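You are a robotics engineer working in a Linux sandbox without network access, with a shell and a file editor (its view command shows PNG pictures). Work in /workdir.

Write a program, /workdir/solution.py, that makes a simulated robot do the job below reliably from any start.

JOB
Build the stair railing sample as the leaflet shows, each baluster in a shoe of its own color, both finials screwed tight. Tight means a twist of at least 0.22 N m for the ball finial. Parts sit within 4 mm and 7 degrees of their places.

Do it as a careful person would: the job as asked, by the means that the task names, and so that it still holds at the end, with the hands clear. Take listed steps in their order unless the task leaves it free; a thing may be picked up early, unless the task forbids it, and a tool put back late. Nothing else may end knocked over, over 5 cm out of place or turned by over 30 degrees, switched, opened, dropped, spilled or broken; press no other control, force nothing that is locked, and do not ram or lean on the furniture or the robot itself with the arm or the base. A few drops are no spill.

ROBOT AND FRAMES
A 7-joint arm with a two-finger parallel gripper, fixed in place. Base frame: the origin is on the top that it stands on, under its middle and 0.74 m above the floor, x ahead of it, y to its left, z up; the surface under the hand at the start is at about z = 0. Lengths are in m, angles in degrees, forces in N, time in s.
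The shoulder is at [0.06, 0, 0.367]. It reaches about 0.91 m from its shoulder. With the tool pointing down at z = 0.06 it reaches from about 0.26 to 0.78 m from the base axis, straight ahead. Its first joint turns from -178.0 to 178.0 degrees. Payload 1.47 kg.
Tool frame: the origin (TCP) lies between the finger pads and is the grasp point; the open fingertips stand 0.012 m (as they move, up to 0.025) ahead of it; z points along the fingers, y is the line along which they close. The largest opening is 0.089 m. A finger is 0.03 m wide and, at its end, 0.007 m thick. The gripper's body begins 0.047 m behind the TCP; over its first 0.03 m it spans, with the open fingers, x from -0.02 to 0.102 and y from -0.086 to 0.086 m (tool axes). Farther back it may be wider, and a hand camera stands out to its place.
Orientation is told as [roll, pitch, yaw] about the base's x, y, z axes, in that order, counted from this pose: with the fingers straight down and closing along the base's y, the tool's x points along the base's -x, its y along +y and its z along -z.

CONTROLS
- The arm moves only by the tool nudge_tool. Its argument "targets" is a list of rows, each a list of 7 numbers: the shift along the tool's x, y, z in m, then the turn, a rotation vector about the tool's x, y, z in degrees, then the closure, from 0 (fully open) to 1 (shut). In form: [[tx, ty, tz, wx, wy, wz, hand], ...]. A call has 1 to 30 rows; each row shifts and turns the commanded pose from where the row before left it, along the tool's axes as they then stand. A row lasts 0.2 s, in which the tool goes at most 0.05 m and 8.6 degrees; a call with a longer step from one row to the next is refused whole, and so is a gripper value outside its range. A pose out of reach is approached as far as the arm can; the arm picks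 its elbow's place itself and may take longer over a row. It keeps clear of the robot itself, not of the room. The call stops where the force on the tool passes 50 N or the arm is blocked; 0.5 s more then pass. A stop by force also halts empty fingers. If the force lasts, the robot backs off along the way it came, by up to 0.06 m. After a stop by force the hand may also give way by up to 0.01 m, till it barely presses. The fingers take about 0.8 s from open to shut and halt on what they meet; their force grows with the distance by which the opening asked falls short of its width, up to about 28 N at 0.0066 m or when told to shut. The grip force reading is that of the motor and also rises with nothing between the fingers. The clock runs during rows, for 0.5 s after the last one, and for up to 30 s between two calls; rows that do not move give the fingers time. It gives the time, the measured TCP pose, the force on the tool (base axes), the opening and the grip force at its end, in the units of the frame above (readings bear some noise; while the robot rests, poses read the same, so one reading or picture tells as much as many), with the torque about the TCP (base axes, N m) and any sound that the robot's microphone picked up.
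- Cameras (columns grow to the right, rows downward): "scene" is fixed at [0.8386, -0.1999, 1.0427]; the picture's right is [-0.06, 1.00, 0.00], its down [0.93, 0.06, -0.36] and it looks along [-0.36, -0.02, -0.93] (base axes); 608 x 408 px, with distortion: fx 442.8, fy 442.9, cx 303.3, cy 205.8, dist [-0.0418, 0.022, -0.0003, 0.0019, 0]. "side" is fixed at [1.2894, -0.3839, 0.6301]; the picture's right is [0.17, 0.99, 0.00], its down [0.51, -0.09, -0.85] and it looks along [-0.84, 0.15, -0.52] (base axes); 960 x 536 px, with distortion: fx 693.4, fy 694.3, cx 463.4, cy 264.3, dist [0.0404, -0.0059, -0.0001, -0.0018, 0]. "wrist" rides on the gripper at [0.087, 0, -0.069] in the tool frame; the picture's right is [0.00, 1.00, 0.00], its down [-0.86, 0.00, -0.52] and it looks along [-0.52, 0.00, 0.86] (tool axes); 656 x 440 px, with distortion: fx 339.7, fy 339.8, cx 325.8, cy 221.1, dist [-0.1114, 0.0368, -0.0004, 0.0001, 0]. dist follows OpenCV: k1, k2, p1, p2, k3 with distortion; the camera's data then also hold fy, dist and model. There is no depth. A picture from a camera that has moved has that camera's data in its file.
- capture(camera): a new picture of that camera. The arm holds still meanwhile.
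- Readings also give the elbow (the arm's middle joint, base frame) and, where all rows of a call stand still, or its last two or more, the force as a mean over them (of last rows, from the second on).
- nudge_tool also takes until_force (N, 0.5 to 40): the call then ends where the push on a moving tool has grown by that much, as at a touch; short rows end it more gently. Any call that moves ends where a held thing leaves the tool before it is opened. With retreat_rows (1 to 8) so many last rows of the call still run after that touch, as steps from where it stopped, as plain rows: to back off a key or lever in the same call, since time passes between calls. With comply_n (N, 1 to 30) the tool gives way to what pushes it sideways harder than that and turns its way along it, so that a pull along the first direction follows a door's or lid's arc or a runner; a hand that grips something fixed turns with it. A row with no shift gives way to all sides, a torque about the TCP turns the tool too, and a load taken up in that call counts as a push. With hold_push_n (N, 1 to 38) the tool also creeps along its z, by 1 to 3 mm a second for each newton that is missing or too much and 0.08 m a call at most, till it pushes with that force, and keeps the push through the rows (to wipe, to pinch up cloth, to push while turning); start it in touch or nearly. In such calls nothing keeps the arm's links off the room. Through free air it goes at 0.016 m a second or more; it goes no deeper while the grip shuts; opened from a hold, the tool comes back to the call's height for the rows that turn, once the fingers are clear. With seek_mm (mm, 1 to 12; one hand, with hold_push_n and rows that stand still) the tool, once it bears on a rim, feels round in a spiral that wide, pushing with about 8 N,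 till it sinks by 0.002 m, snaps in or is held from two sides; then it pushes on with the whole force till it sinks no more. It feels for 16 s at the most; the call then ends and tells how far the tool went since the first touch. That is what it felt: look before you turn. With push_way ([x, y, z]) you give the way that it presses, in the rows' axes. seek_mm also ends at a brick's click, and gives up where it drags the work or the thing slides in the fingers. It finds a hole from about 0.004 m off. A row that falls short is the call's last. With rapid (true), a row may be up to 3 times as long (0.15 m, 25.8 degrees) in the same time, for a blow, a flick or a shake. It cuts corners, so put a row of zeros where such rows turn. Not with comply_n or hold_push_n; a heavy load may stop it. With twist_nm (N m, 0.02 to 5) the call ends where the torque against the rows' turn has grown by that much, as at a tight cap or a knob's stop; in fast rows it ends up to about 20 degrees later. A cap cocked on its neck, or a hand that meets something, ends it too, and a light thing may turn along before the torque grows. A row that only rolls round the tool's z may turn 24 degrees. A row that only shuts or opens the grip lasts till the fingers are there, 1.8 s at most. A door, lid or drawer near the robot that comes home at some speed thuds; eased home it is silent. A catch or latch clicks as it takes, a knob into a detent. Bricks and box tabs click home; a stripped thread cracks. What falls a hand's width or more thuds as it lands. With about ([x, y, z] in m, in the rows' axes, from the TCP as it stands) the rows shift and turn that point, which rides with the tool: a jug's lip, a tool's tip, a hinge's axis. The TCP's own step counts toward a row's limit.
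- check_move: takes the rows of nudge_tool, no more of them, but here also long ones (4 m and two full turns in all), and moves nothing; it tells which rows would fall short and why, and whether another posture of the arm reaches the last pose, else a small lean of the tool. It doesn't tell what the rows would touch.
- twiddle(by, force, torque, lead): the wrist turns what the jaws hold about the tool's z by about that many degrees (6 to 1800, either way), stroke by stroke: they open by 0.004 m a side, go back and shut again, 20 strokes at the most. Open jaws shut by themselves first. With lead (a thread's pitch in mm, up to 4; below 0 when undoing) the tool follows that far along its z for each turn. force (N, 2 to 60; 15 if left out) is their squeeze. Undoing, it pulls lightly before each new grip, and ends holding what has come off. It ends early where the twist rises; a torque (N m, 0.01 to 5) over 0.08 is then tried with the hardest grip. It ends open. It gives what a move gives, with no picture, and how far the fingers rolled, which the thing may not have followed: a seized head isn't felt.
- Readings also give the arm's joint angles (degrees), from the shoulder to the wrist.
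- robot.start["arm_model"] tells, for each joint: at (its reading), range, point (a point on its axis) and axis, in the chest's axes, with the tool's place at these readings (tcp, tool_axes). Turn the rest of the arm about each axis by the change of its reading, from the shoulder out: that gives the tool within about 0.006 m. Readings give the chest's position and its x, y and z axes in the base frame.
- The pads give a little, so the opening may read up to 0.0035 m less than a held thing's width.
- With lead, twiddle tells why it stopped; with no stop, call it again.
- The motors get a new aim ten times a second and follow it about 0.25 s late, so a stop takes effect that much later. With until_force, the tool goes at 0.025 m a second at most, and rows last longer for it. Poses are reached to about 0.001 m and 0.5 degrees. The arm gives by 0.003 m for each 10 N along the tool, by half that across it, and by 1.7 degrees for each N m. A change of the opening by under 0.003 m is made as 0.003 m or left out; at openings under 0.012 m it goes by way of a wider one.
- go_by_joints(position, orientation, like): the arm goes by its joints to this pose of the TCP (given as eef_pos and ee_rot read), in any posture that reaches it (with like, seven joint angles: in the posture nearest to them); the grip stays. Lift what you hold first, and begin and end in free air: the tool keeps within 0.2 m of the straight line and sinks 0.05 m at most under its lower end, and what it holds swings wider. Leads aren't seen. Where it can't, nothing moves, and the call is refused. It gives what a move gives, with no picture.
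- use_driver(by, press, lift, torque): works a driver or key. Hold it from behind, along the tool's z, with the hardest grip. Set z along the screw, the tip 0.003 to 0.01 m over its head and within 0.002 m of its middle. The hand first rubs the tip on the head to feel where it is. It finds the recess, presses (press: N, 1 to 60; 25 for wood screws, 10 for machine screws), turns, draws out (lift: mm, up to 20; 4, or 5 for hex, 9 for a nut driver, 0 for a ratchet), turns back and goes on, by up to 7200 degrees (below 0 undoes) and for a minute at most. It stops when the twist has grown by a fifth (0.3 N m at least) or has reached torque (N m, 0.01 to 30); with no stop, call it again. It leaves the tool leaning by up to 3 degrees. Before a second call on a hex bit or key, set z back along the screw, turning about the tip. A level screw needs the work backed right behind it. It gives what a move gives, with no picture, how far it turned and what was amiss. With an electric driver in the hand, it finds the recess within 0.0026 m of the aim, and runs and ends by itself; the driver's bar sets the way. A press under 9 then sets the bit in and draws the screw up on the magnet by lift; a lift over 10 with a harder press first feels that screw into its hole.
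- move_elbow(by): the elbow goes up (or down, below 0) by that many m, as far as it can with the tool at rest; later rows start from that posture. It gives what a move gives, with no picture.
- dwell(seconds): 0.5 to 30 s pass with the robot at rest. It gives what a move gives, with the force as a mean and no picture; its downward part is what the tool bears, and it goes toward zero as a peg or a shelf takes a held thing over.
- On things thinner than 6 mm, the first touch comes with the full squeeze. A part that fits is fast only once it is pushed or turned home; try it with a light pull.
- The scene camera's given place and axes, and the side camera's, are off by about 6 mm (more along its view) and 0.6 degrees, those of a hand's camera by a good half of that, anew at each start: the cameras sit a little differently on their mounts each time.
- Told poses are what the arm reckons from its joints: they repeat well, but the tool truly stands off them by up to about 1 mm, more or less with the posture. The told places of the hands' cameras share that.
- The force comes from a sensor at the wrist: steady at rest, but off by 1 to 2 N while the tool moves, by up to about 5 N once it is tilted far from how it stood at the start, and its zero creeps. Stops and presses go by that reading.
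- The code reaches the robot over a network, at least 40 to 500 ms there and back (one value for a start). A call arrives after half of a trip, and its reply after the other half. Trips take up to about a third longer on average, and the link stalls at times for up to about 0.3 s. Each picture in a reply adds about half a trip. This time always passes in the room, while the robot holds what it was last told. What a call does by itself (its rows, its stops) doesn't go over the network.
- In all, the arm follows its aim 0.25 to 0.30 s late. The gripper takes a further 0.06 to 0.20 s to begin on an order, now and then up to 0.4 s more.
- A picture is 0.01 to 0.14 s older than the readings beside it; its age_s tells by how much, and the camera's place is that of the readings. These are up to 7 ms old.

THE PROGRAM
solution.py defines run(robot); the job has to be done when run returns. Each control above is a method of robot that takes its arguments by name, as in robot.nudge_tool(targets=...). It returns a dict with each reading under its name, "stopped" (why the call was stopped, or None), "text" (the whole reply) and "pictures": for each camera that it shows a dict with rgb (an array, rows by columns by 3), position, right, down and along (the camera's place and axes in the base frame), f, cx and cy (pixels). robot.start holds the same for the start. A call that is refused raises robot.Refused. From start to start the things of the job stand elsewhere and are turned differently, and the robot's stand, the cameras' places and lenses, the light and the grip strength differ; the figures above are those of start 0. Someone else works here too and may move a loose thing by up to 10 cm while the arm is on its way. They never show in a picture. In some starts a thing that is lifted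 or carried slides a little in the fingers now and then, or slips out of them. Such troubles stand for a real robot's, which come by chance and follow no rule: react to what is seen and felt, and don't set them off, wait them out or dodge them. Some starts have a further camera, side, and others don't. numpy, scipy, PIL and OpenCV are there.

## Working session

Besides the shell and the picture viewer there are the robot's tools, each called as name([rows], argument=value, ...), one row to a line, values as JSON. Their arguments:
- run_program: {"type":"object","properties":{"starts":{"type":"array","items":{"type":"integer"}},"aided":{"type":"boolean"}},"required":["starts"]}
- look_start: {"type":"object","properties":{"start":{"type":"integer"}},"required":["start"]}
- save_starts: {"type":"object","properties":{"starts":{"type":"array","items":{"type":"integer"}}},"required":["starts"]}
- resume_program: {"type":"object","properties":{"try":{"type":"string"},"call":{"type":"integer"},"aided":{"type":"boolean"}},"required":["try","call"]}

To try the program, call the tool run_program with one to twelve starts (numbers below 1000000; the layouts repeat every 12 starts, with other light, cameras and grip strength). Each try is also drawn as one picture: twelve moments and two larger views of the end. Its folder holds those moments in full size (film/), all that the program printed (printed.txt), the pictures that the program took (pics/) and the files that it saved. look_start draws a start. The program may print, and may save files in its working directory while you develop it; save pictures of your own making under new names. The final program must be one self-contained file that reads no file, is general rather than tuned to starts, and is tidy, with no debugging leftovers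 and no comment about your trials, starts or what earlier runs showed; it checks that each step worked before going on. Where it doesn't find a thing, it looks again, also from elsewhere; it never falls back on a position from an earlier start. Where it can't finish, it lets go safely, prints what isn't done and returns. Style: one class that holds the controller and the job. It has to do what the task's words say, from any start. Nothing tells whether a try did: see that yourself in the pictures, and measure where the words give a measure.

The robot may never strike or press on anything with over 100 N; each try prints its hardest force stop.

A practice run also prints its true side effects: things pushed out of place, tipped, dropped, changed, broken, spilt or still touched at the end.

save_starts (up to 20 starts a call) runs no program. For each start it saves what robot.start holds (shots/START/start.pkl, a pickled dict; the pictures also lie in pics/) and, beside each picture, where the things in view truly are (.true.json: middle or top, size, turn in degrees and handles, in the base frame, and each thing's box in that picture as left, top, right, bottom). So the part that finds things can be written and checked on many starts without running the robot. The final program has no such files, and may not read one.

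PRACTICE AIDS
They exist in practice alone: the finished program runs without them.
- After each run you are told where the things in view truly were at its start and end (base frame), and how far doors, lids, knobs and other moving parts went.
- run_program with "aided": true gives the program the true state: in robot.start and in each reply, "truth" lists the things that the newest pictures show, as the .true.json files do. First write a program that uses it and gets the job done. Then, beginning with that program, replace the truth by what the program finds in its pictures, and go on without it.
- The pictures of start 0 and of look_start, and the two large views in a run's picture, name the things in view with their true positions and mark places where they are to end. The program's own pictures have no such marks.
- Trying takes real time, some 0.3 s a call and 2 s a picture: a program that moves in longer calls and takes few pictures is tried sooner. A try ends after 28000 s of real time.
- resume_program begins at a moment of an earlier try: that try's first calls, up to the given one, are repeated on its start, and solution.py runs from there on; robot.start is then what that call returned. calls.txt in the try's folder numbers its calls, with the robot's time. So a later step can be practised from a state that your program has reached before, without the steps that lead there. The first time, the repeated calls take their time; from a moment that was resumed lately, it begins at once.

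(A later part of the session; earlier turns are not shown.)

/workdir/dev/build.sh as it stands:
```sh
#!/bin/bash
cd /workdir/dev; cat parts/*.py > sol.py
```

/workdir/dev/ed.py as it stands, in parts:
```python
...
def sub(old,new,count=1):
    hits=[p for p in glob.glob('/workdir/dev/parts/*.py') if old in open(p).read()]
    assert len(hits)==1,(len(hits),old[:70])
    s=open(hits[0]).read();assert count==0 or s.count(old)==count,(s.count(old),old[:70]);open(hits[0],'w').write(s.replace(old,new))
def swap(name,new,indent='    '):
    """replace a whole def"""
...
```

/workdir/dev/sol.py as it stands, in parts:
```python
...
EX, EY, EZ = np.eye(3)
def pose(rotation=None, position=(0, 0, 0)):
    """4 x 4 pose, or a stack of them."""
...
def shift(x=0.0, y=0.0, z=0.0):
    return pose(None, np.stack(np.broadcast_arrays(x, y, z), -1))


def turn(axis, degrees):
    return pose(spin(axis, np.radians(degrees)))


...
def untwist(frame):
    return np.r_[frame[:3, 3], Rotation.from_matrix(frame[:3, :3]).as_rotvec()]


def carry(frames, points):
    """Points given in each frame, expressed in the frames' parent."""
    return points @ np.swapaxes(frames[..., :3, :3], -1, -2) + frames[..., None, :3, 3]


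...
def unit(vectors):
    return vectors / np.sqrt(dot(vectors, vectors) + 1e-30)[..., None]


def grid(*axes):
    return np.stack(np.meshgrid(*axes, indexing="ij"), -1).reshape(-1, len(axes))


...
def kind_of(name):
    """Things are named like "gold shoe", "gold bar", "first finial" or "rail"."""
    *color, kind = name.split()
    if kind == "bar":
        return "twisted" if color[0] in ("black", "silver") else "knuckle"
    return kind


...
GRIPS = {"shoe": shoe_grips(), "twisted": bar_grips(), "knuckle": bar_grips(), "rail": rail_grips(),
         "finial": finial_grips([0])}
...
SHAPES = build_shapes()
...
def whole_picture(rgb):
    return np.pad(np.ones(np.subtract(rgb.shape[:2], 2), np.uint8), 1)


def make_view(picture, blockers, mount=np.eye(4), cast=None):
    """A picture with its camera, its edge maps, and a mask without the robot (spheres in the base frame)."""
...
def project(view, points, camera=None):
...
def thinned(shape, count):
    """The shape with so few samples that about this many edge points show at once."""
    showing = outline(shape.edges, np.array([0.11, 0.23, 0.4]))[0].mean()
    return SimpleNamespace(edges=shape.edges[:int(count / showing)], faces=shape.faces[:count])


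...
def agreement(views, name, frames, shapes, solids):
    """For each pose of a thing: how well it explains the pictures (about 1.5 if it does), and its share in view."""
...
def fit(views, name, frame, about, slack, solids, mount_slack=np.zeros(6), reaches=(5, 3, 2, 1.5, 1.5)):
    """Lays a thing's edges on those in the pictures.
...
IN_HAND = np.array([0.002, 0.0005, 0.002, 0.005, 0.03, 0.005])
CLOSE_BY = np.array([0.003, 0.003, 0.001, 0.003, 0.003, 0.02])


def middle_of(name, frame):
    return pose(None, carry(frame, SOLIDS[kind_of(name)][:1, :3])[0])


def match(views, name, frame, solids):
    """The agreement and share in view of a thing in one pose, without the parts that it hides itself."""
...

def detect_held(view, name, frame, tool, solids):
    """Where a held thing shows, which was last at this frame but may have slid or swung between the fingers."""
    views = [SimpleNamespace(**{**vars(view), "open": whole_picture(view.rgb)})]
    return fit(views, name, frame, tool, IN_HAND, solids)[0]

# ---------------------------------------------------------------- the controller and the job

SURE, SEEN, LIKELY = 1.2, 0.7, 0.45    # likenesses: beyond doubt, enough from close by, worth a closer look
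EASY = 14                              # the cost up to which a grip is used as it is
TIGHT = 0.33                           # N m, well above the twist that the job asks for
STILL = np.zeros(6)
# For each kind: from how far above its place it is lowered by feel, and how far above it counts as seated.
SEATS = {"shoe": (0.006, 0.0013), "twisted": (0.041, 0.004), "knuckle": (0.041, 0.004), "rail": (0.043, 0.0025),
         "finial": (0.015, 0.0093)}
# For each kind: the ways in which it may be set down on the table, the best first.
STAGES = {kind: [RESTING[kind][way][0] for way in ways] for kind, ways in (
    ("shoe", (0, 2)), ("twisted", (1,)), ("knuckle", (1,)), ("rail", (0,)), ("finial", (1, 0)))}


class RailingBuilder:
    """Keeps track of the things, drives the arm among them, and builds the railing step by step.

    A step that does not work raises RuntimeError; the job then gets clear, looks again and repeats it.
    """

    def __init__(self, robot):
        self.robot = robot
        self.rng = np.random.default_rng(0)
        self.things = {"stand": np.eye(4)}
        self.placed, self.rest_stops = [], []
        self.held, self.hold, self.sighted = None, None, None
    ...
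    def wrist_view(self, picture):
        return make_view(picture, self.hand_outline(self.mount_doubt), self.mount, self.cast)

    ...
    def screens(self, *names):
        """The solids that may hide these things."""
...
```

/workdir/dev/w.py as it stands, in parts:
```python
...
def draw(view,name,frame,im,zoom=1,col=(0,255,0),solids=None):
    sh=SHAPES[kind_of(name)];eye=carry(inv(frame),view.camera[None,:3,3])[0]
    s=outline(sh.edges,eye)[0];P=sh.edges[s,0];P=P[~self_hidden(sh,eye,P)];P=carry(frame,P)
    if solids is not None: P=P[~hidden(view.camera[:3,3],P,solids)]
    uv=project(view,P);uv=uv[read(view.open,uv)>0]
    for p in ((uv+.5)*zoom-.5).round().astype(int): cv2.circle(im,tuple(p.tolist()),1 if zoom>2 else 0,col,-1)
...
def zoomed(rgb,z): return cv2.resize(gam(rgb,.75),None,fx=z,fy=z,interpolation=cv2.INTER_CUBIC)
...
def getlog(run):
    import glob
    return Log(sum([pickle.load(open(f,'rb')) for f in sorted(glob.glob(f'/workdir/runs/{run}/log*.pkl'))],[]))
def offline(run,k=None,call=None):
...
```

```bash
cd /workdir/dev && cat parts/70_handle.py parts/80_job.py parts/99_run.py
```

```text
    # ------------------------------------------------------------ choosing grips

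    def rate(self, name, frames, grips, families, rise, taking):
        """The cost of each grip on a thing that stands at each frame, and the posture to come from."""
        kind, things = kind_of(name), self.others(name)
        solids, tools = solids_of(things), frames[:, None] @ grips
        shut, parted = hand_spheres(WIDTH[kind]), hand_spheres(WIDTH[kind] + PLAY)
        room = np.where(tools[..., 2, 2] < 0.05, 0.02, 0)

        def narrow(paths, spheres):
            room[room > 0.0015] = np.minimum(
                room[room > 0.0015], clearance(paths[room > 0.0015], spheres, solids, 0.02).min(1))

        narrow(tools[:, :, None], shut)
        narrow(empty_path(tools), parted)
        narrow(loaded_path(tools, rise)[:, :, 1:], shut)
        narrow(loaded_path(tools, rise)[:, :, 1:] @ inv(grips)[:, None], thing_spheres(kind, np.eye(4)))
        rows, columns = np.nonzero(room > 0.0015)
        costs, postures = np.full(room.shape, np.inf), np.zeros(room.shape + (7,))
        if len(rows):
            _, first, group = np.unique(np.c_[rows, families[columns]], axis=0, return_index=True, return_inverse=True)
            chosen = tools[rows[first], columns[first]]
            legs = empty_path(chosen), loaded_path(chosen, rise)
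            load = np.vstack([shut, thing_spheres(kind, inv(grips[0]))]) if len(grips) == 1 else shut
            index, joints, strain = ways(np.concatenate(legs[::-1] if taking else legs, 1), things, load, 12)
            strain = strain + 0.5 * travel(joints, self.joints)
            order = np.argsort(-strain)
            best, ends = np.full(len(first), np.inf), np.zeros((len(first), 7))
            best[index[order]], ends[index[order]] = strain[order], joints[order]
            costs[rows, columns] = best[group.ravel()] + 0.004 / room[rows, columns]
            postures[rows, columns] = ends[group.ravel()]
        return costs, postures

    def choose_grip(self, name, grips, targets):
        """The cost, the grip and the first posture for bringing a thing to one of the targets."""
        (grips, costs, families), kind = grips, kind_of(name)
        hand = hand_spheres(WIDTH[kind])
        costs = costs + 1e3 * (clearance(grips, hand[hand[:, 3] > 0.01], solids_of({name: np.eye(4)})) < 0.002)
        keep = np.argsort(costs)[:(costs < 1e3).sum()]
        taking, postures = self.rate(name, variants(name, self.things[name]), grips[keep], families[keep], 0.015, True)
        good = np.isfinite(taking).any(0)
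        if not good.any():
            return np.inf, None, None
        keep, taking, postures = keep[good], taking[:, good], postures[:, good]
        giving = self.rate(name, variants(name, targets), grips[keep], families[keep], RISE[kind], False)[0]
        total = taking + giving.min(0, initial=np.inf) + costs[keep]
        way, grip = np.unravel_index(np.argmin(total), total.shape)
        self.trace("grip", name, total[way, grip], families[keep[grip]], costs[keep[grip]], taking[way, grip])
        return total[way, grip], SYMMETRIES[kind][way] @ grips[keep[grip]], postures[way, grip]

    # ------------------------------------------------------------ taking and putting

    def confirm(self, name):
        """Follows a thing in the latest picture, and tells if that shows enough of it. Raises if it has gone."""
        before = self.things[name]
        score, share, frame = self.refit(name, before, ON_TOP)
        self.trace("seen", name, score, share, untwist(inv(before) @ frame))
        if share < (0.33 if name == "tread" else 0.2):
            return False
        distance, angle = gap(before, frame)
        if score < SEEN or distance > 0.008 or angle > 10:
            self.lose(name, before[:3, 3])
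            raise RuntimeError(f"the {name} is not where it was")
        self.set_frame(name, frame)
        return True

    def approach(self, name, grip, posture):
        """Goes to a thing with parted fingers, seeing on the way that it is still there."""
        self.set_opening(WIDTH[kind_of(name)] + PLAY)
        self.go(posture)
        self.glide(self.things[name] @ grip @ shift(z=-0.06))
        self.capture()
        self.confirm(name)
        self.settle(self.things[name] @ grip @ shift(z=-0.025))
        if self.glide(self.things[name] @ grip, pace=0.005, until_force=6):
            self.lose(name, self.tool[:3, 3])
            raise RuntimeError(f"the hand met something on its way to the {name}")
        self.nudge([STILL])

    def pinch(self, name):
        self.set_opening(0)
        if abs(self.opening - WIDTH[kind_of(name)] + 0.002) > 0.005:
            self.lose(name, self.tool[:3, 3])
            raise RuntimeError(f"the fingers did not close on the {name}")

    def sight_held(self, hold):
        """How the held thing sits in the hand by a new picture; a bias in that is the same each time."""
        frame = detect_held(self.capture(), self.held, self.tool @ hold, self.tool, self.screens(self.held))
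        return inv(self.tool) @ frame

    def check_hold(self):
        """Makes sure that the thing is still in the hand, and follows it if it has slid there."""
        if self.slipped():
            raise RuntimeError(f"the {self.held} is not between the fingers")
        sighted, points = self.sight_held(self.sighted), SHAPES[kind_of(self.held)].faces[:, 0]
        moved = norm(carry(sighted, points) - carry(self.sighted, points), axis=1).max()
        self.trace("hold", moved * 1e3, untwist(sighted @ inv(self.sighted)))
        if moved > 0.0015:
            self.hold, self.sighted = sighted @ inv(self.sighted) @ self.hold, sighted

    def take(self, name, grip, posture):
        self.approach(name, grip, posture)
        self.pinch(name)
        miss = untwist(inv(self.tool) @ self.things.pop(name) @ grip)
        self.held, self.hold = name, twist(miss * [1, 0, 1, 0, 1, 0]) @ inv(grip)
        self.sighted = self.sight_held(self.hold)
        self.trace("gripped", miss, untwist(self.sighted @ inv(self.hold)))
        if self.glide(*loaded_path(self.tool, 0.015)[1::2], pace=0.01):
            raise RuntimeError(f"the arm was stopped while lifting the {name}")
        self.check_hold()

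    def bring(self, targets):
        """Carries what is held to just above the best of these targets, and returns that target."""
        rise, targets = RISE[kind_of(self.held)], variants(self.held, targets)
        costs, postures = self.rate(self.held, targets, inv(self.hold)[None], np.zeros(1), rise, False)
        if not np.isfinite(costs).any():
            raise RuntimeError(f"the {self.held} cannot be put there as it is held")
        best = np.argmin(costs)
        self.go(postures[best, 0])
        self.check_hold()
        self.settle(shift(z=rise) @ targets[best] @ inv(self.hold))
        return targets[best]

    def lower(self, goal, force):
        """Lowers the tool towards a goal till it is there or meets something."""
        self.glide(shift(z=goal[2, 3] - self.tool[2, 3] - 0.003) @ self.tool, pace=0.003, until_force=force)

    def let_go(self, frame):
        name, self.held = self.held, None
        self.set_opening(WIDTH[kind_of(name)] + PLAY)
        self.set_frame(name, frame)
        self.glide(empty_path(self.tool)[-1], pace=0.01)

    def free_places(self, name, resting, taken=()):
        """A few frames for a thing, lying in this way, that have room around them and are easy to reach."""
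        spots, body = self.spots(0.04, 0.07, name), thing_spheres(kind_of(name), np.eye(4))
        upright = resting[2, 2] > 0.9 and name != "rail"
        frames = pose(None, spots)[:, None] @ turn(2, [0] if upright else np.arange(0, 180, 30)) @ resting
        things = {**self.others("table", name), **dict(taken)}
        room = clearance(frames, body, solids_of(things), 0.09)
        ends = carry(inv(self.things["table"]) @ frames, body[:, :3])
        room = np.minimum(room, (TABLE_HALF - np.abs(ends[..., :2])).min((-1, -2)))
        cost = np.abs(norm(spots[:, :2] - SHOULDER[:2], axis=1) - 0.45)[:, None] - 3 * room
        chosen = []
        for frame in frames[room > 0.02][np.argsort(cost[room > 0.02])]:
            if len(chosen) < (3 if upright else 6) and all(np.dot(gap(frame, other), [12, 0.025]) > 1 for other in chosen):
                chosen.append(frame)
        return np.reshape(chosen, (-1, 4, 4))

    def set_down(self, targets):
        target = self.bring(targets)
        self.lower(target @ inv(self.hold), 3)
        self.let_go(target)

    def stage(self, name, taken=()):
        """Moves a thing to a free place where it is easy to take anew, and stands it upright if it can."""
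        for resting in STAGES[kind_of(name)]:
            targets = self.free_places(name, resting, taken)
            cost, grip, posture = self.choose_grip(name, MOVING_GRIPS[kind_of(name)], targets)
            if np.isfinite(cost):
                self.take(name, grip, posture)
                self.set_down(targets)
                return True
        return False

    # ------------------------------------------------------------ sliding

    def slides(self, name, riders, moves):
        """The frames along those of these moves (x, y, degrees) that meet nothing and end on the table."""
        start, steps = self.things[name], moves[:, None] * np.linspace(0, 1, 7)[:, None]
        frames = start @ shift(steps[..., 0], steps[..., 1]) @ turn(2, steps[..., 2])
        spheres = np.vstack([thing_spheres(kind_of(part), inv(start) @ self.things[part]) for part in [name, *riders]])
        room = clearance(frames, spheres, solids_of(self.others("table", name, *riders)))
        ends = carry(inv(self.things["table"]) @ frames[:, -1], spheres[:, :3])
        on_table = (np.abs(ends[..., :2]) < TABLE_HALF - 0.02).all((1, 2))
        return frames[(room.min(1) > np.minimum(room[:, 0] - 0.002, 0.012)) & on_table]

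    def slide_grip(self, name, riders, frames):
        """The cost, the grip and the first posture for dragging a thing through these frames."""
        (grips, costs, _), hand = SLIDING_GRIPS[name], hand_spheres(WIDTH[name] + PLAY)
        grips = (turn(2, [0, 180])[:, None] @ grips).reshape(-1, 4, 4)
        entry = empty_path(frames[0] @ grips)
        paths = np.concatenate([empty_path(frames[-1] @ grips)[:, ::-1], frames[-2:0:-1] @ grips[:, None], entry], 1)
        room = np.minimum(clearance(paths, hand, solids_of(self.others(name, *riders))).min(1),
                          clearance(entry, hand, solids_of(self.things)).min(1))
        free = np.flatnonzero(room > 0.0015)
        index, joints, strain = ways(paths[free], self.things, hand, 12)
        if not len(index):
            return np.inf, None, None
        total = (np.resize(costs, len(grips)) + 0.004 / room)[free[index]] + strain + 0.5 * travel(joints, self.joints)
        best = np.argmin(total)
        return total[best], grips[free[index[best]]], joints[best]

    def slide(self, name, riders, paths):
        """Drags a thing, with what lies on it, along the first of these paths that the arm can follow."""
        for path in paths:
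            cost, grip, posture = self.slide_grip(name, riders, path)
            self.trace("slide", name, untwist(inv(path[0]) @ path[-1]), cost)
            if cost < 16:
                break
        else:
            return False
        self.approach(name, grip, posture)
        if name == "rest":
            self.pinch(name)
            options = {"until_force": 15}
        else:
            options = {"hold_push_n": 14, "push_way": (-self.tool[2, :3]).tolist()}
            self.press(14, 8)
        start = self.tool
        self.glide(*path[1:] @ inv(path[0]) @ start, pace=0.008, **options)
        self.nudge([STILL])
        move = self.tool @ inv(start)
        move = shift(*self.tool[:2, 3]) @ turn(2, heading(move)) @ shift(*-start[:2, 3])
        for part in [name, *riders]:
            self.set_frame(part, move @ self.things[part])
        self.set_opening(WIDTH[name] + PLAY)
        self.glide(empty_path(self.tool)[-1], pace=0.01)
        view, place = self.look_at(name, self.things[name]), self.things[name][:3, 3]
        for part in [name, *riders]:
            self.lose(part, place)
        self.views.append(view)
        self.find_missing(1)
        return True

    def draw_near(self, name, parts):
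        """Slides the rest or the rail to where the first of these parts is easy to take, and the others too."""
        steps, start = np.arange(-0.15, 0.151, 0.03), self.things[name]
        riders, turns = (parts, np.arange(-90, 91, 15)) if name == "rest" else ([], [0])
        paths = self.slides(name, riders, grid(steps, steps, turns))
        costs = np.array([np.dot(gap(start, path[-1]), [0.4, 0.0007]) for path in paths])
        solids = solids_of(self.others("table", name, *parts))
        for part, weight in zip(parts, (2, 0.5, 0.5, 0.5)):
            grips, grip_costs, _ = GRIPS[kind_of(part)]
            grips = variants(part, inv(start) @ self.things[part]) @ grips[np.argmin(grip_costs)]
            tools = paths[:, -1:] @ grips[np.argsort(grips[:, 2, 2])[:2]]
            reach = norm(carry(tools, -WRIST_TO_TCP[None] * EZ)[..., 0, :] - SHOULDER, axis=-1)
            room = clearance(empty_path(tools)[:, :, ::3], hand_spheres(WIDTH[kind_of(part)] + PLAY), solids).min(2)
            costs += weight * (np.maximum(reach, 0.6) + 0.1 * (room < 0.015)).min(1)
        paths = [path for path in paths[np.argsort(costs)[:40]] if np.dot(gap(start, path[-1]), [100, 0.1]) > 1]
        if name == "rest":
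            self.rest_stops.append(start)
        return self.slide(name, riders, paths)

    def restore_rest(self):
        """Slides the emptied rest back to where it lay, by its earlier stops where the straight way is not free."""
        self.find_missing(1)
        for _ in range(12):
            if not self.rest_stops:
                return
            for count, stop in enumerate(self.rest_stops):
                move = inv(self.things["rest"]) @ stop
                moves = np.array([*move[:2, 3], (heading(move) + 90) % 180 - 90]) + grid(
                    [0, -0.015, 0.015], [0, -0.015, 0.015], [0])
                if norm(moves[0] / [0.025, 0.025, 12]) < 1:
                    del self.rest_stops[count:]
                    break
                if self.slide("rest", [], self.slides("rest", [], moves)):
                    break
            else:
                break
        raise RuntimeError("the rest cannot be slid back")

    # ------------------------------------------------------------ the job

    def fetch(self, name):
        """Takes a part so that it can be put in its place, after making it ready where that is needed."""
        for _ in range(5):
            cost, grip, posture = self.choose_grip(name, GRIPS[kind_of(name)], self.things["tread"] @ PLACES[name])
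            if cost < EASY or not self.make_ready(name):
                break
        else:
            cost, grip, posture = self.choose_grip(name, GRIPS[kind_of(name)], self.things["tread"] @ PLACES[name])
        if np.isinf(cost):
            self.lose(name, self.things[name][:3, 3])
            raise RuntimeError(f"there is no grip on the {name}")
        self.take(name, grip, posture)

    def make_ready(self, name):
        """Moves a part to where it is easier to take. Tells whether there was a way to."""
        lying = [bar for bar in BARS if bar in self.things and bar not in self.placed
                 and (np.abs((inv(self.things["rest"]) @ self.things[bar])[:3, 3] - 0.018 * EZ) < [0.1, 0.04, 0.004]).all()]
        if name in lying:
            return self.draw_near("rest", lying)
        return self.stage(name) or name == "rail" and self.draw_near(name, [name])

    def seat(self):
        """Puts the held part in its place, feeling for that where the part stops short."""
        name = self.held
        entry, slack = SEATS[kind_of(name)]
        place = inv(self.things["tread"]) @ self.bring(self.things["tread"] @ PLACES[name])
        self.check_hold()
        self.confirm("tread")
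        goal = self.things["tread"] @ place @ inv(self.hold)
        self.settle(shift(z=entry) @ goal)
        self.lower(goal, 5)
        before, seeks = np.inf, [6, 4]
        while not self.slipped():
            short = self.tool[2, 3] - goal[2, 3]
            self.trace("short", untwist(inv(goal @ self.hold) @ self.tool @ self.hold))
            if short < slack:
                return
            if short < before - 0.001:
                self.press(8, 6)
            elif seeks:
                self.press(8, 2, seek_mm=seeks.pop())
            else:
                break
            before = short
        raise RuntimeError(f"the {name} did not go into its place")

    def screw(self):
        """Turns the finial on its stud till it is tight."""
        name, self.held = self.held, None
        for _ in range(4):
            stopped = self.note(self.robot.twiddle(by=1080, force=15, torque=TIGHT, lead=1.25))
            self.closure = 1 - self.opening / FULL_OPENING
            if stopped:
                break
        self.held = name
        if "twist" not in (stopped or ""):
            self.let_go(self.tool @ self.hold)
            raise RuntimeError(f"the {name} did not get tight")

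    def sits(self, name):
        """Looks, if need be from several sides, whether a part sits in its place."""
        views, sitting = [], False
        for attempt in range(4):
            target = "tread" if sitting else name
            views.append(self.look_at(target, self.things[target], views) if attempt else self.capture())
            tracked = self.confirm("tread")
            score, share, frame = self.refit(name, self.things[name], CLOSE_BY)
            distance, angle = gap(self.things[name], frame)
            self.trace("sits", name, score, share, untwist(inv(self.things[name]) @ frame))
            sitting = sitting or score > SEEN and share > 0.3 and distance < 0.0035 and angle < 6
            if sitting and (tracked or name in SHOES):
                break
        return sitting

    def install(self, name):
        """One attempt to build a part in."""
        self.find_missing(3)
        if not self.held:
            self.fetch(name)
        self.seat()
        if name in FINIALS:
            self.screw()
        self.placed.append(name)
        self.let_go(self.tool @ self.hold)
        if not self.sits(name):
            self.placed.remove(name)
            self.lose(name, self.things[name][:3, 3])
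            raise RuntimeError(f"the {name} does not show in its place")

    def get_clear(self):
        """After a step went wrong: notes what has slipped out, and draws the hand out of a tight spot."""
        self.nudge([STILL] * 3)
        if self.slipped():
            self.lose(self.held, (self.tool @ self.hold)[:3, 3])
            self.held = None
        if not self.held and self.closure == 1:
            self.set_opening(self.opening + PLAY)
        if clearance(self.tool, self.load(), solids_of(self.things)) < (0.01 if self.held else 0.03):
            self.glide(shift(z=RISE[kind_of(self.held)]) @ self.tool if self.held else empty_path(self.tool)[-1], pace=0.01)

    def put_aside(self):
        """Sets what is held down on a free part of the table."""
        self.set_down(np.concatenate([self.free_places(self.held, resting) for resting in STAGES[kind_of(self.held)]]))

    def insist(self, step, *names, attempts=8):
        """Repeats a step till it works; what is held is taken anew after every other failure."""
        for attempt in range(attempts):
            try:
                if self.held and attempt % 2 == 0:
                    self.put_aside()
                return step(*names)
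            except RuntimeError as trouble:
                print(f"Trouble: {trouble}.")
                self.get_clear()
        raise RuntimeError("a step went wrong again and again")

    def build(self):
        try:
            self.survey()
            for name in PLACES:
                self.insist(self.install, name)
                if name == BARS[-1]:
                    self.insist(self.restore_rest)
            self.look_at("tread", self.things["tread"])
            print("The railing is built.")
        except RuntimeError as trouble:
            print(f"Stopped: {trouble}. Not done:", ", ".join(name for name in PLACES if name not in self.placed))

    def trace(self, *values):
        pass


def run(robot):
    RailingBuilder(robot).build()
```

```bash
cd /workdir/dev && cat dbg.py w.py ed.py lg.sh k4.py; cat ../solution.py
```

```text
import sys,time,pickle
sys.path.insert(0,'/workdir/dev')
from w import *
import sol
np.set_printoptions(precision=4,suppress=True,linewidth=200)
LOG=open('log.txt','w')
def say(*a):
    print(*[('%.2f'%x if isinstance(x,float) else (x*1000).round(1) if isinstance(x,np.ndarray) else x) for x in a],file=LOG,flush=True)
class Spy:
    """logs every call"""
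    def __init__(s,r): s.r=r;s.start=r.start;s.Refused=r.Refused;s.n=0;s.truth=None;s.last=r.start
    def __getattr__(s,k):
        def f(**a):
            s.n+=1
            try: r=getattr(s.r,k)(**a)
            except Exception as e: say('  #%d %s REFUSED %s'%(s.n,k,e),{x:np.round(y,3).tolist() for x,y in a.items() if x!='targets'},'from',s.last['joint angles']);raise
            if r.get('truth'): s.truth=r['truth']
            o={x:y for x,y in a.items() if x not in('targets','position','orientation','like','camera')}
            if k!='capture' and k!='check_move':
                s.last=r
                say('  #%d %s t%.0f p%s r%s F%s M%s op%.4f %s %s'%(s.n,k[:3],r['time_s'],r['eef_pos'],r['ee_rot'],r['contact_force'],r['moment'],r['opening'],o or '',r.get('stopped') or ''))
                extra=[l for l in r['text'].split('\n') if not l.split(':')[0] in('time_s','eef_pos','ee_rot','contact_force','moment','opening','finger_force','joint angles','elbow','chest position','chest axes','mean force',"joints allow a turn about the tool's z of")]
                if k=='go_by_joints' and np.abs(np.subtract(a['like'],r['joint angles'])).max()>3: extra.append('POSTURE OFF %s'%np.subtract(r['joint angles'],a['like']).round(0))
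                if extra: say('     TEXT',' | '.join(extra)[:500])
            return r
        return f
KEYS=('things','placed','rest_stops','held','hold','sighted','closure','mount','mount_doubt','cast','eye','cells','unseen','rng','tool','joints','opening')
class Dev(RailingBuilder):
    def __init__(s,robot):
        if 'wrist' not in robot.start.get('pictures',{}): robot.start['pictures']=robot.capture(camera='wrist')['pictures']
        s.log=[];s.offs={};s.snaps={};super().__init__(Spy(robot))
    def wrist_view(s,p):
        s.log.append(dict(p={**p,'rgb':cv2.imencode('.png',p['rgb'])[1]},tool=s.tool,opening=s.opening,things=dict(s.things),held=s.held,hold=s.hold,mount=s.mount,cast=s.cast,n=s.robot.n,joints=s.joints,truth=s.robot.truth))
        say('  pic',len(s.log)-1)
        return super().wrist_view(p)
    def capture(s):
        v=super().capture()
        th=dict(s.things)
        if s.held: th[s.held]=s.tool@s.hold
        for n,F in th.items():
            key={'rail':'handrail','rest':'baluster rest','tread':'stair tread'}.get(n) or ('finial' if 'finial' in n else n.split()[0]+' shoe' if 'shoe' in n else n.split()[0]+' '+kind_of(n) if 'bar' in n else None)
            T=s.tr(key) if key else []
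            if not T: continue
            c=carry(F,np.array([[0,0,{'shoe':.01,'rail':.014,'finial':.0235,'tread':.098,'rest':.006}.get(kind_of(n),0)]]))[0]
            t=min(T,key=lambda t:norm(c-t[0]));d=t[0]-c
            if n==s.held: say('  TRUEHOLD',n,s.tool[:3,:3].T@d,'tilt',t[2],'est %.0f'%np.degrees(np.arccos(min(F[2,2],1))),'yaw',t[1],'est %.0f'%heading(F))
            elif norm(d)>.004 and (len(T)>1 or 'finial' not in n or norm(d)<.02) and norm(d-s.offs.get(n,0))>.002: s.offs[n]=d;say('  OFF',n,d,'tilt',t[2])
        return v
    def trace(s,*a): say('*',*a)
    def get_clear(s): say('TROUBLE',repr(sys.exc_info()[1]),'cpu %.0f'%time.process_time());super().get_clear()
    def install(s,n): say('INSTALL',n,'call',s.robot.n,'cpu %.0f'%time.process_time());s.snap();super().install(n)
    def snap(s): s.snaps[s.robot.n]=pickle.dumps({k:getattr(s,k) for k in KEYS});pickle.dump(s.snaps,open('snaps.pkl','wb'))
    def restore(s,run,n):
        for k,v in pickle.loads(pickle.load(open(f'/workdir/runs/{run}/snaps.pkl','rb'))[n]).items(): setattr(s,k,v)
        s.robot.n=n
    def dump(s):
        for k in range(0,len(s.log),40): pickle.dump(s.log[k:k+40],open('log_%02d.pkl'%(k//40),'wb'))
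    def cheat(s,lay):
        W=world_from_truth(layout(lay),1);W['first finial'],W['second finial']=W.pop('left finial'),W.pop('right finial');s.things=W
        T=W['tread'];V=[];pts=carry(T,grid(np.linspace(-.17,.17,12),[-.05,0,.05],[.031]))
        for k in range(4): V.append(s.look(pts,np.ones(len(pts)),.24,['tread'],V))
        T,M=fit(V,'tread',T,T,ON_TOP,s.screens('tread'),[.004]*3+[.008]*3,(10,7,5,3,2,1.5,1.5));s.things['tread']=T
        s.mount,s.mount_doubt,s.cast=M,.002,np.median([v.cast for v in V],0);s.eye=s.eye@M
    def save_state(s,name): pickle.dump({k:getattr(s,k) for k in('things','placed','held','hold','closure','mount','mount_doubt','cast','eye')},open(f'/workdir/dev/state_{name}.pkl','wb'));say('STATE',name,'at call',s.robot.n)
    def load_state(s,name):
        for k,v in pickle.load(open(f'/workdir/dev/state_{name}.pkl','rb')).items(): setattr(s,k,v)
    def tr(b,key): return [(t['centre'],t['yaw'],t.get('tilt')) for t in b.robot.truth or [] if all(k in t['name'] for k in key.split())]
from common import *
from sol import *
def world_from_truth(ts, extra=None):
    W={'stand':np.eye(4)};k=0
    for t in ts:
        n=t['name'];c=t['centre'];F=shift(c[0],c[1],0)@turn(2,t['yaw']);col=n.split()[0]
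        if n=='stair tread': W['tread']=F;W['table']=F@shift(0,.07,0)
        elif 'shoe' in n: W[col+' shoe']=shift(z=c[2]-.01)@F
        elif n=='baluster rest': W['rest']=F
        elif 'baluster' in n: W[col+' bar']=shift(z=c[2])@F@turn(0,t['tilt'])
        elif 'handrail' in n: W['rail']=shift(z=c[2]-.014)@F
        elif 'finial' in n: W[('left','right')[k]+' finial']=shift(z=c[2])@F@turn(1,-t['tilt'])@shift(z=-.0235);k+=1
        elif 'leaflet' in n: W['leaflet']=F
    if extra:
        if 'rest' not in W:
            a,b=W['copper bar'][:3,3],W['silver bar'][:3,3];W['rest']=shift(*((a+b)/2)[:2])@turn(2,np.degrees(np.arctan2(*(a-b)[1::-1])))
        if 'leaflet' not in W: W['leaflet']=W['tread']@shift(-.3,.285,0)
    return W
def draw(view,name,frame,im,zoom=1,col=(0,255,0),solids=None):
    sh=SHAPES[kind_of(name)];eye=carry(inv(frame),view.camera[None,:3,3])[0]
    s=outline(sh.edges,eye)[0];P=sh.edges[s,0];P=P[~self_hidden(sh,eye,P)];P=carry(frame,P)
    if solids is not None: P=P[~hidden(view.camera[:3,3],P,solids)]
    uv=project(view,P);uv=uv[read(view.open,uv)>0]
    for p in ((uv+.5)*zoom-.5).round().astype(int): cv2.circle(im,tuple(p.tolist()),1 if zoom>2 else 0,col,-1)
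def handblock(T,op,m=.005):
    h=hand_spheres(op);return np.c_[carry(T,h[:,:3]),h[:,3]+m]
def armblock(q):
    L=forward(q)[1];return np.array([[*carry(L[int(l)],np.array([[x,y,z]]))[0],r] for l,x,y,z,r in ARM])
def zoomed(rgb,z): return cv2.resize(gam(rgb,.75),None,fx=z,fy=z,interpolation=cv2.INTER_CUBIC)
def flat_about(F,name): return pose(None,carry(F,SOLIDS[kind_of(name)][:1,:3])[0])
FLAT=np.array([.004,.004,0,0,0,.05])
def tool_of(r): return pose(Rotation.from_euler('xyz',r['ee_rot'],degrees=True).as_matrix()@DOWN[:3,:3],r['eef_pos'])
def start_view(d,cam):
    b=handblock(tool_of(d),.0887)
    if cam!='wrist': b=np.vstack([b,armblock(np.radians(d['joint angles'])),thing_spheres('stand',np.eye(4))])
    return make_view(d['pictures'][cam],b)
def err(n,F,G):
    k=kind_of(n);S=SYMMETRIES.get(k,turn(2,[0,180]) if k!='leaflet' else turn(2,[0]))
    return norm((middle_of(n,F)-middle_of(n,G))[:2,3])*1000,min(gap(F@s,G)[1] for s in S)
class Log(list):
    def __getitem__(s,k):
        if isinstance(k,slice): return [s[i] for i in range(len(s))[k]]
        l=dict(list.__getitem__(s,k))
        if l['p']['rgb'].ndim<3: l['p']={**l['p'],'rgb':cv2.imdecode(l['p']['rgb'],1)}
        return l
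def getlog(run):
    import glob
    return Log(sum([pickle.load(open(f,'rb')) for f in sorted(glob.glob(f'/workdir/runs/{run}/log*.pkl'))],[]))
def offline(run,k=None,call=None):
    import types
    s=int(run.split('start')[1]);L=getlog(run);b=RailingBuilder(types.SimpleNamespace(start=load(s%12)))
    if len(L):
        l=L[k if k is not None else max(i for i,x in enumerate(L) if x['n']<=call)]
        b.things,b.held,b.hold,b.mount,b.cast,b.mount_doubt=dict(l['things']),l['held'],l['hold'],l['mount'],l['cast'],.002
        b.tool,b.joints,b.opening=l['tool'],l['joints'],l['opening'];b.view=b.wrist_view(l['p']);b.eye=b.eye@b.mount
    if call is not None:
        for a,v in pickle.loads(pickle.load(open(f'/workdir/runs/{run}/snaps.pkl','rb'))[call]).items(): setattr(b,a,v)
    b.trace=lambda *a:print(*[np.round(x,3) if not isinstance(x,str) and x is not None else x for x in a])
    return b,L
def plan_picture(things,size=520):
    im=np.full((350,size,3),255,np.uint8);Fi=inv(things['table'])
    px=lambda P:np.int32(np.c_[260+carry(Fi,P)[:,0]*420,170-carry(Fi,P)[:,1]*420])
    cv2.polylines(im,[px(carry(things['table'],np.array([[-.6,-.35,0],[.6,-.35,0],[.6,.35,0],[-.6,.35,0]])))],True,(200,200,200))
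    for n,F in sorted(things.items(),key=lambda x:x[1][2,3]):
        if n=='table': continue
        col=(0,0,0) if 'black' in n else (220,180,0) if 'gold' in n else (150,150,170) if 'silver' in n else (220,90,30) if 'copper' in n else (0,0,255) if n=='stand' else (170,130,90)
        for bx in SOLIDS[kind_of(n)][:1 if n=='leaflet' else 9]:
            h=cv2.convexHull(px(carry(F,bx[:3]+grid(*[[-1,1]]*3)*bx[3:6])))
            cv2.polylines(im,[h],True,col) if n in('stand','leaflet','tread') else cv2.fillConvexPoly(im,h,col)
    c=tuple(px(SHOULDER[None])[0].tolist());cv2.circle(im,c,int(.70*420),(0,200,255),1)
    return im
np.set_printoptions(precision=3,suppress=True,linewidth=200)
import glob
def sub(old,new,count=1):
    hits=[p for p in glob.glob('/workdir/dev/parts/*.py') if old in open(p).read()]
    assert len(hits)==1,(len(hits),old[:70])
    s=open(hits[0]).read();assert count==0 or s.count(old)==count,(s.count(old),old[:70]);open(hits[0],'w').write(s.replace(old,new))
def swap(name,new,indent='    '):
    """replace a whole def"""
    import re
    hits=[p for p in glob.glob('/workdir/dev/parts/*.py') if '\n'+indent+'def '+name+'(' in open(p).read()]
    assert len(hits)==1,(hits,name)
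    s=open(hits[0]).read();i=s.index('\n'+indent+'def '+name+'(')+1
    m=re.search(r'\n+(?= {0,%d}[^ \n])'%len(indent),s[i:]);j=i+m.start() if m else len(s.rstrip('\n'))
    open(hits[0],'w').write(s[:i]+new.strip('\n')+s[j:] if new else s[:i].rstrip('\n')+s[j:])
#!/bin/bash
# lg.sh RUN  -> compact trouble summary
for d in /workdir/runs/$1*; do echo "== $(basename $d) $(grep -E '^END' $d/log.txt) $(tail -1 $d/printed.txt | cut -c1-150)"; grep -E "^TROUB" $d/log.txt | sed 's/TROUBLE RuntimeError//' | tr '\n' ' '; echo; done
from w import *
for run,ps in (('017_start2',((4,5),(11,12),(17,18),(24,25))),('015_start2',((28,29),))):
  L=getlog(run)
  for a,b in ps:
    V=[make_view(L[k]['p'],[],L[k]['mount'],L[k]['cast']) for k in(a,b)];l=L[a]
    P=project(V[0],carry(l['tool']@l['hold'],SHAPES[kind_of(l['held'])].edges[:,0]));r=P[:,1].max();c=int(project(V[0],l['tool'][:3,3])[0]+.5)
    D=np.ptp([v.rgb[:,c-4:c+5] for v in V],axis=0).mean((1,2))
    print(l['held'],c,'top %.0f end %.1f'%(P[:,1].min(),r),'on bar max %.1f'%D[int(P[:,1].min())+8:int(r)-5].max(),D[int(r)-5:int(r)+8].round(0))
import sys;sys.path.insert(0,'/workdir/dev')
from dbg import *
import traceback
def run(robot):
    b=Dev(robot)
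    try: b.build()
    except Exception as e: print(traceback.format_exc()[-900:])
    finally: b.dump();say('END cpu %.0f'%time.process_time())
```

```bash
cd /workdir/dev && cp -r parts parts_022 && cat > /tmp/e1.py <<'EOF'
from ed import *
swap('detect_held','''
def detect_held(view, name, frame, tool, solids):
    """Where a held thing shows, which was last at this frame but may have slid or swung between the fingers."""
    views, kind = [SimpleNamespace(**{**vars(view), "open": whole_picture(view.rgb)})], kind_of(name)
    about = pose(tool[:3, :3], middle_of(name, frame)[:3, 3])
    steps = np.linspace(-1, 1, 9) * SLIDES[kind][0]
    x, z, angle = grid(steps, steps, np.linspace(-1, 1, 21) * SLIDES[kind][1]).T
    frames = about @ shift(x, 0, z) @ turn(1, angle) @ inv(about) @ frame
    best = frames[np.argmax(agreement(views, name, frames, [thinned(SHAPES[kind], 100)], solids)[0])]
    found = [fit(views, name, start, about, IN_HAND, solids)[0] for start in (frame, best)]
    stayed, slid = (match(views, name, one, solids)[0] for one in found)
    global DBG; DBG = stayed, slid, found
    return found[int(slid > stayed + 0.15)]


def detect_tip(views, name, frame, tool):
    """Where a held bar hangs, which may have swung: between these pictures, only what lies past its tip changes."""
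    view = views[-1]
    pivot = min(carry(frame, np.outer([-0.068, 0.068], EZ)), key=lambda point: norm(point - tool[:3, 3]))
    about = pose(tool[:3, :3], pivot)
    frames = about @ turn(1, np.arange(-12, 30, 0.2)) @ inv(about) @ frame
    last_rows = project(view, carry(frames, SHAPES[kind_of(name)].edges[:, 0]))[..., 1].max(1) + 1
    column, first = int(project(view, pivot)[0]), int(last_rows.min()) - 3
    change = np.ptp([one.rgb[first:, column - 4:column + 5] for one in views], axis=0).mean((1, 2))
    changed = np.flatnonzero(np.convolve(change > 28, np.ones(4), "valid") == 4) + first
    global DBG; DBG = first, change, last_rows
    if not len(changed) or changed[0] > last_rows.max():
        return frame
    return frames[np.argmin(np.abs(last_rows - changed[0]))]
''',indent='')
sub('''CLOSE_BY = np.array([0.003, 0.003, 0.001, 0.003, 0.003, 0.02])
''','''CLOSE_BY = np.array([0.003, 0.003, 0.001, 0.003, 0.003, 0.02])
# How far (m, degrees) a held thing is sought from where it last sat in the fingers.
SLIDES = {"shoe": (0.008, 30), "finial": (0.008, 90), "rail": (0.006, 15)}
''')
EOF
PYTHONPATH=. python /tmp/e1.py && sh build.sh && cat > k5.py <<'EOF'
import sys
from w import *
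import sol,glob,os,time
rng=np.random.default_rng(1)
kind=sys.argv[1];out=[]
for d in sorted(glob.glob('/workdir/runs/0*')):
    run=os.path.basename(d)
    if run<'015' or not glob.glob(d+'/log*.pkl'): continue
    L=getlog(run)
    ks=[k for k,l in enumerate(L) if l['held'] and kind_of(l['held'])==kind]
    if not ks: continue
    b,_=offline(run,ks[0]);row=[]
    for k in ks:
        l=L[k];b.things,b.held,b.hold,b.tool,b.opening=dict(l['things']),l['held'],l['hold'],l['tool'],l['opening'];v=b.wrist_view(l['p'])
        F=b.tool@b.hold;S=b.screens(b.held);t=time.time()
        G=detect_held(v,b.held,F,b.tool,S);a,s,_=sol.DBG;t=time.time()-t
        about=pose(b.tool[:3,:3],middle_of(b.held,F)[:3,3]);ang=rng.uniform(.15,.8)*SLIDES[kind][1]*rng.choice([-1,1])
        P=about@shift(rng.normal()*.002,0,rng.normal()*.002)@turn(1,ang)@inv(about)@F
        H=detect_held(v,b.held,P,b.tool,S);a2,s2,_=sol.DBG
        e=lambda X:untwist(inv(about)@X@inv(F)@about)[[0,2,4]]*[1e3,1e3,57.3]
        out.append((run,k,b.held.split()[0],a,s,e(G),ang,a2,s2,e(H)))
bad=lambda e,m=1:abs(e[0])>2*m or abs(e[1])>2*m or abs(e[2])>4*m
print(kind,len(out),'false',sum(bad(o[5]) for o in out),'missed',sum(bad(o[9],1.5) for o in out),'t %.1f'%t,'rms',np.median(np.abs([o[5] for o in out]),0))
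for o in [o for o in out if bad(o[5])][:10]: print(' F',*o[:3],'%.2f %.2f'%o[3:5],o[5].round(1))
for o in [o for o in out if bad(o[9],1.5) and not bad(o[5])][:10]: print(' M',*o[:3],'%.2f ang %.0f %.2f %.2f'%(o[3],*o[6:9]),o[9].round(1))
EOF
export OMP_NUM_THREADS=1; (python k5.py shoe > /tmp/a.txt 2>&1 &) ; python k5.py finial; python k5.py rail; sleep 45; cat /tmp/a.txt
```

```text
finial 14 false 2 missed 14 t 1.1 rms [0.417 0.514 0.278]
 F 018_start2 5 second 1.87 1.86 [-0.9  2.1 -0. ]
 F 018_start2 6 second 1.66 1.64 [-0.4  2.1  0. ]
 M 018_start2 4 second 1.59 ang 43 0.98 0.87 [-1.   1.9 43.4]
 M 018_start2 10 second 1.48 ang 45 0.98 0.97 [-2.   1.2 45.7]
 M 018_start2 11 second 1.18 ang -31 1.18 1.30 [  0.3  -0.  -34.7]
 M 018_start2 12 second 1.00 ang -25 0.92 1.06 [  0.1   0.3 -26.2]
 M 018_start2 13 second 1.14 ang -30 0.77 1.02 [-0.3  0.8 23.6]
 M 019_start2 1 second 1.58 ang -56 1.75 1.58 [  0.9  -0.5 -55.9]
 M 019_start2 2 second 1.52 ang -23 0.64 1.09 [ 0.3 -1.1 59.7]
 M 019_start2 3 second 1.58 ang 50 1.15 1.12 [ 0.2 -0.1 49.9]
 M 019_start2 4 second 1.56 ang -67 0.70 1.56 [  0.4  -0.1 -33.6]
 M 019_start2 5 second 1.55 ang -17 1.24 1.08 [  0.6  -0.1 -17.1]
rail 3 false 0 missed 2 t 0.6 rms [0.417 1.353 0.484]
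 M 017_start2 29 rail 1.85 ang 7 0.92 1.78 [ 5.6  1.4 -0.3]
 M 017_start2 30 rail 1.82 ang 5 1.42 1.80 [-6.   1.6 -0.3]
shoe 44 false 5 missed 10 t 0.3 rms [0.841 0.997 0.405]
 F 015_start2 5 black 1.13 1.44 [-8.  -3.8 25. ]
 F 020_start0 18 black 0.96 1.29 [-2.5 -8.3 24.6]
 F 021_start0 17 black 0.97 1.26 [-7.6 -4.1 24.8]
 F 021_start1 18 black 1.07 1.53 [  0.1 -10.   23.8]
 F 021_start7 17 black 1.07 1.36 [-4.3 -7.9 24. ]
 M 020_start0 15 black 1.41 ang 16 0.88 1.65 [ 4.1  7.3 40.4]
 M 020_start0 29 silver 1.10 ang 22 0.82 1.03 [-0.7 -0.2 42.6]
 M 020_start0 30 silver 1.37 ang 9 1.00 1.69 [-2.7 -2.3 33. ]
 M 021_start0 15 black 1.39 ang 21 0.55 0.96 [-9.6  5.5 28. ]
 M 021_start5 16 black 0.94 ang 22 0.86 1.08 [-9.4 -6.4 22.6]
 M 021_start7 16 black 1.45 ang 19 0.97 1.30 [ 0.7 -4.7 26.7]
```

```bash
cd /workdir/dev && cat show.py | head -30; cat > k6.py <<'EOF'
from w import *
ims=[]
for run,k in (('018_start2',4),('018_start2',10),('018_start2',12),('019_start2',1),('021_start0',15),('021_start0',17),('021_start1',18),('020_start0',30)):
    b,L=offline(run,k);l=L[k];im=zoomed(l['p']['rgb'],2);b.view.open[:]=1
    draw(b.view,b.held,b.tool@b.hold,im,2,solids=b.screens(b.held))
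    c=project(b.view,middle_of(b.held,b.tool@b.hold)[:3,3])*2;x,y=int(c[0])-150,min(int(c[1])-150,880-300)
    ims.append(im[y:y+300,x:x+300])
cv2.imwrite('/workdir/out/a.png',np.vstack([np.hstack(ims[:4]),np.hstack(ims[4:])])[...,::-1])
EOF
OMP_NUM_THREADS=1 python k6.py
```

```text
from w import *
import sys
# show.py run idx[:crop] ...
run=sys.argv[1];L=getlog(run);ims=[]
for a in sys.argv[2:]:
    k,*c=a.split(':');l=L[int(k)];v=make_view(l['p'],handblock(l['tool'],l['opening'],.002),l['mount'],l['cast'])
    x,y,w=map(int,c[0].split(',')) if c else (0,0,656);z=720/w;im=zoomed(l['p']['rgb'],z)
    th=dict(l['things'])
    if l['held']: th[l['held']]=l['tool']@l['hold']
    if len(c)<2:
        for n,F in th.items():
            if kind_of(n) in SHAPES and n not in('table','leaflet'): draw(v,n,F,im,z,(255,0,255) if n==l['held'] else (0,255,0),solids_of({m:G for m,G in th.items() if m not in(n,'table')}))
    im=im[int(y*z):,int(x*z):][:482,:720];ims.append(np.pad(im,((0,482-im.shape[0]),(0,720-im.shape[1]),(0,0))))
if len(ims)%2 and len(ims)>1: ims.append(ims[0]*0)
save('a.png',np.vstack([np.hstack(ims[i:i+2]) for i in range(0,len(ims),2)]))
```

View /workdir/out/a.png

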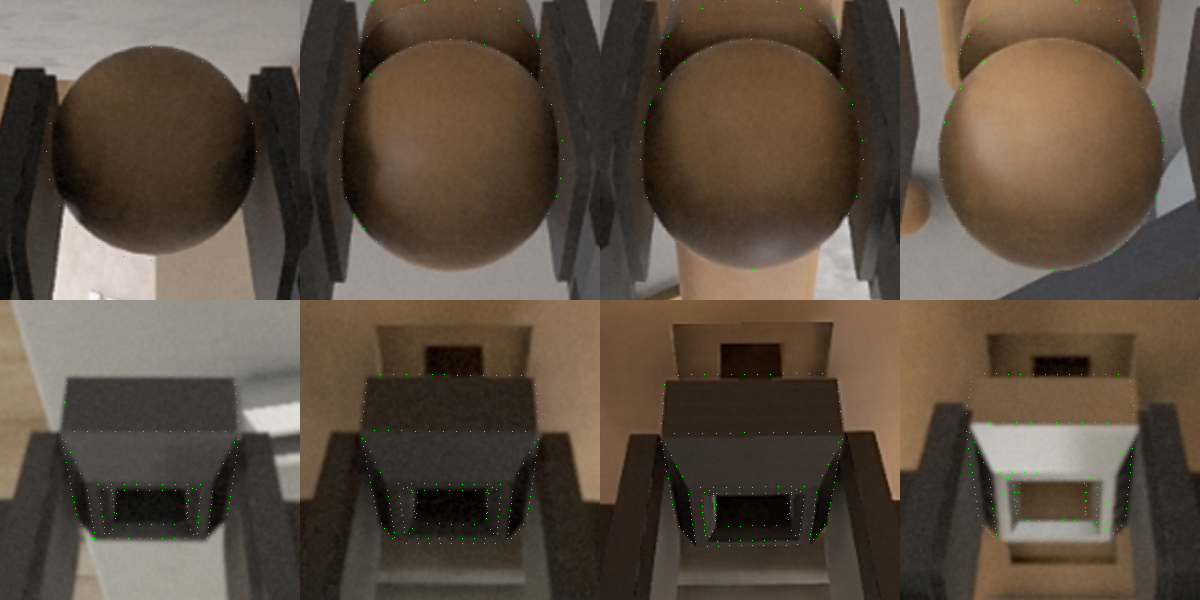

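```bash
cd /workdir/dev && cat > /tmp/e1.py <<'EOF'
from ed import *
swap('detect_held','''
def detect_held(view, name, frame, tool, solids):
    """Where a held thing's edges show, which was last at this frame but may have slid between the fingers."""
    views = [SimpleNamespace(**{**vars(view), "open": whole_picture(view.rgb), "tint": 0 * view.tint, "colors": {}})]
    kind, middle = kind_of(name), middle_of(name, frame)[:3, 3]
    across = unit(np.cross(tool[:3, 1], middle - view.camera[:3, 3]))
    about = pose(np.c_[across, tool[:3, 1], np.cross(across, tool[:3, 1])], middle)
    x, z, angle = np.unique(grid(np.linspace(-1, 1, 29), [-1, 0, 1], np.linspace(-1, 1, 21)) * SLIDES[kind], axis=0).T
    frames = about @ shift(x, 0, z) @ turn(1, angle) @ inv(about) @ frame
    best = frames[np.argmax(agreement(views, name, frames, [thinned(SHAPES[kind], 100)], solids)[0])]
    found = [fit(views, name, start, about, IN_HAND, solids)[0] for start in (frame, best)]
    stayed, slid = (match(views, name, one, solids)[0] for one in found)
    global DBG; DBG = stayed, slid, found
    return found[int(slid > stayed + 0.15)]
''',indent='')
sub('''SLIDES = {"shoe": (0.008, 30), "finial": (0.008, 90), "rail": (0.006, 15)}''','''SLIDES = {"shoe": (0.007, 0.004, 30), "finial": (0.007, 0.004, 25), "rail": (0, 0, 15)}''')
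sub("# How far (m, degrees) a held thing is sought from where it last sat in the fingers.","# How far a held thing is sought from where it last sat: across and along the line of sight, and in degrees.")
EOF
PYTHONPATH=. python /tmp/e1.py && sh build.sh; sed -i 's/\[:10\]/[:6]/g' k5.py
export OMP_NUM_THREADS=1; (python k5.py shoe > /tmp/a.txt 2>&1 &) ; python k5.py finial; python k5.py rail; sleep 25; cat /tmp/a.txt
```

```text
finial 14 false 2 missed 0 t 1.2 rms [0.41  0.525 0.281]
 F 018_start2 5 second 1.14 1.13 [-0.9  2.1 -0. ]
 F 018_start2 6 second 1.01 0.99 [-0.4  2.   0. ]
rail 3 false 0 missed 0 t 0.1 rms [0.42  1.354 0.486]
shoe 44 false 0 missed 0 t 0.3 rms [0.745 0.927 0.333]
```

```bash
cd /workdir/dev && cat > k7.py <<'EOF'
from w import *
for run,ps in (('017_start2',((4,5),(11,12),(17,18),(24,25))),('015_start2',((28,29),))):
  L=getlog(run)
  for a,b in ps:
    V=[make_view(L[k]['p'],[],L[k]['mount'],L[k]['cast']) for k in(a,b)];l=L[b];T=l['tool'];F=T@l['hold'];o=[]
    pv=min(carry(F,np.outer([-.068,.068],EZ)),key=lambda p:norm(p-T[:3,3]));A=pose(T[:3,:3],pv)
    for ang in (0,-3,-8,-20,5):
        G=detect_tip(V,l['held'],A@turn(1,ang)@inv(A)@F,T);o.append(np.degrees(untwist(inv(A)@G@inv(F)@A)[4]))
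    print(l['held'],np.round(o,1))
for pitch in (10,15,20,30,40):
    g=GRIPS['knuckle'];i=np.flatnonzero(g[2]==pitch)[np.argmin(g[1][g[2]==pitch])];F=T@inv(g[0][i]);pv=min(carry(F,np.outer([-.068,.068],EZ)),key=lambda p:norm(p-T[:3,3]));A=pose(T[:3,:3],pv)
    for k in('knuckle','twisted'): print(pitch,k,project(V[1],carry(A@turn(1,np.arange(-10,31,5))@inv(A)@F,SHAPES[k].edges[:,0]))[...,1].max(1).round())
EOF
OMP_NUM_THREADS=1 python k7.py; grep -h "^\* grip .* bar" ../runs/022*/log.txt | awk '{print $6}' | sort -n | uniq -c | tr '\n' ' '
```

```text
black bar [-0.4 -0.4 -0.4 -0.4 -0.4]
gold bar [0.6 0.6 0.6 0.6 0.6]
silver bar [0.8 0.8 0.8 0.8 0.8]
copper bar [1.2 1.2 1.2 1.2 1.2]
black bar [-0.4 -0.4 -0.4 -0.4 -0.4]
10 knuckle [489. 465. 442. 421. 400. 381. 362. 346. 333.]
10 twisted [489. 465. 442. 421. 400. 381. 362. 343. 328.]
15 knuckle [467. 444. 422. 402. 382. 363. 347. 335. 323.]
15 twisted [467. 444. 422. 402. 382. 363. 344. 329. 320.]
20 knuckle [446. 424. 403. 383. 364. 349. 336. 325. 325.]
20 twisted [446. 424. 403. 383. 364. 345. 330. 323. 325.]
30 knuckle [406. 386. 367. 352. 340. 329. 331. 334. 337.]
30 twisted [406. 386. 367. 348. 334. 329. 331. 334. 337.]
40 knuckle [369. 356. 344. 335. 338. 340. 343. 345. 347.]
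40 twisted [369. 352. 338. 335. 338. 340. 343. 345. 347.]
      1 -15.00       3 -10.00       2 10.00       3 15.00      20 20.00       3 25.00 
```

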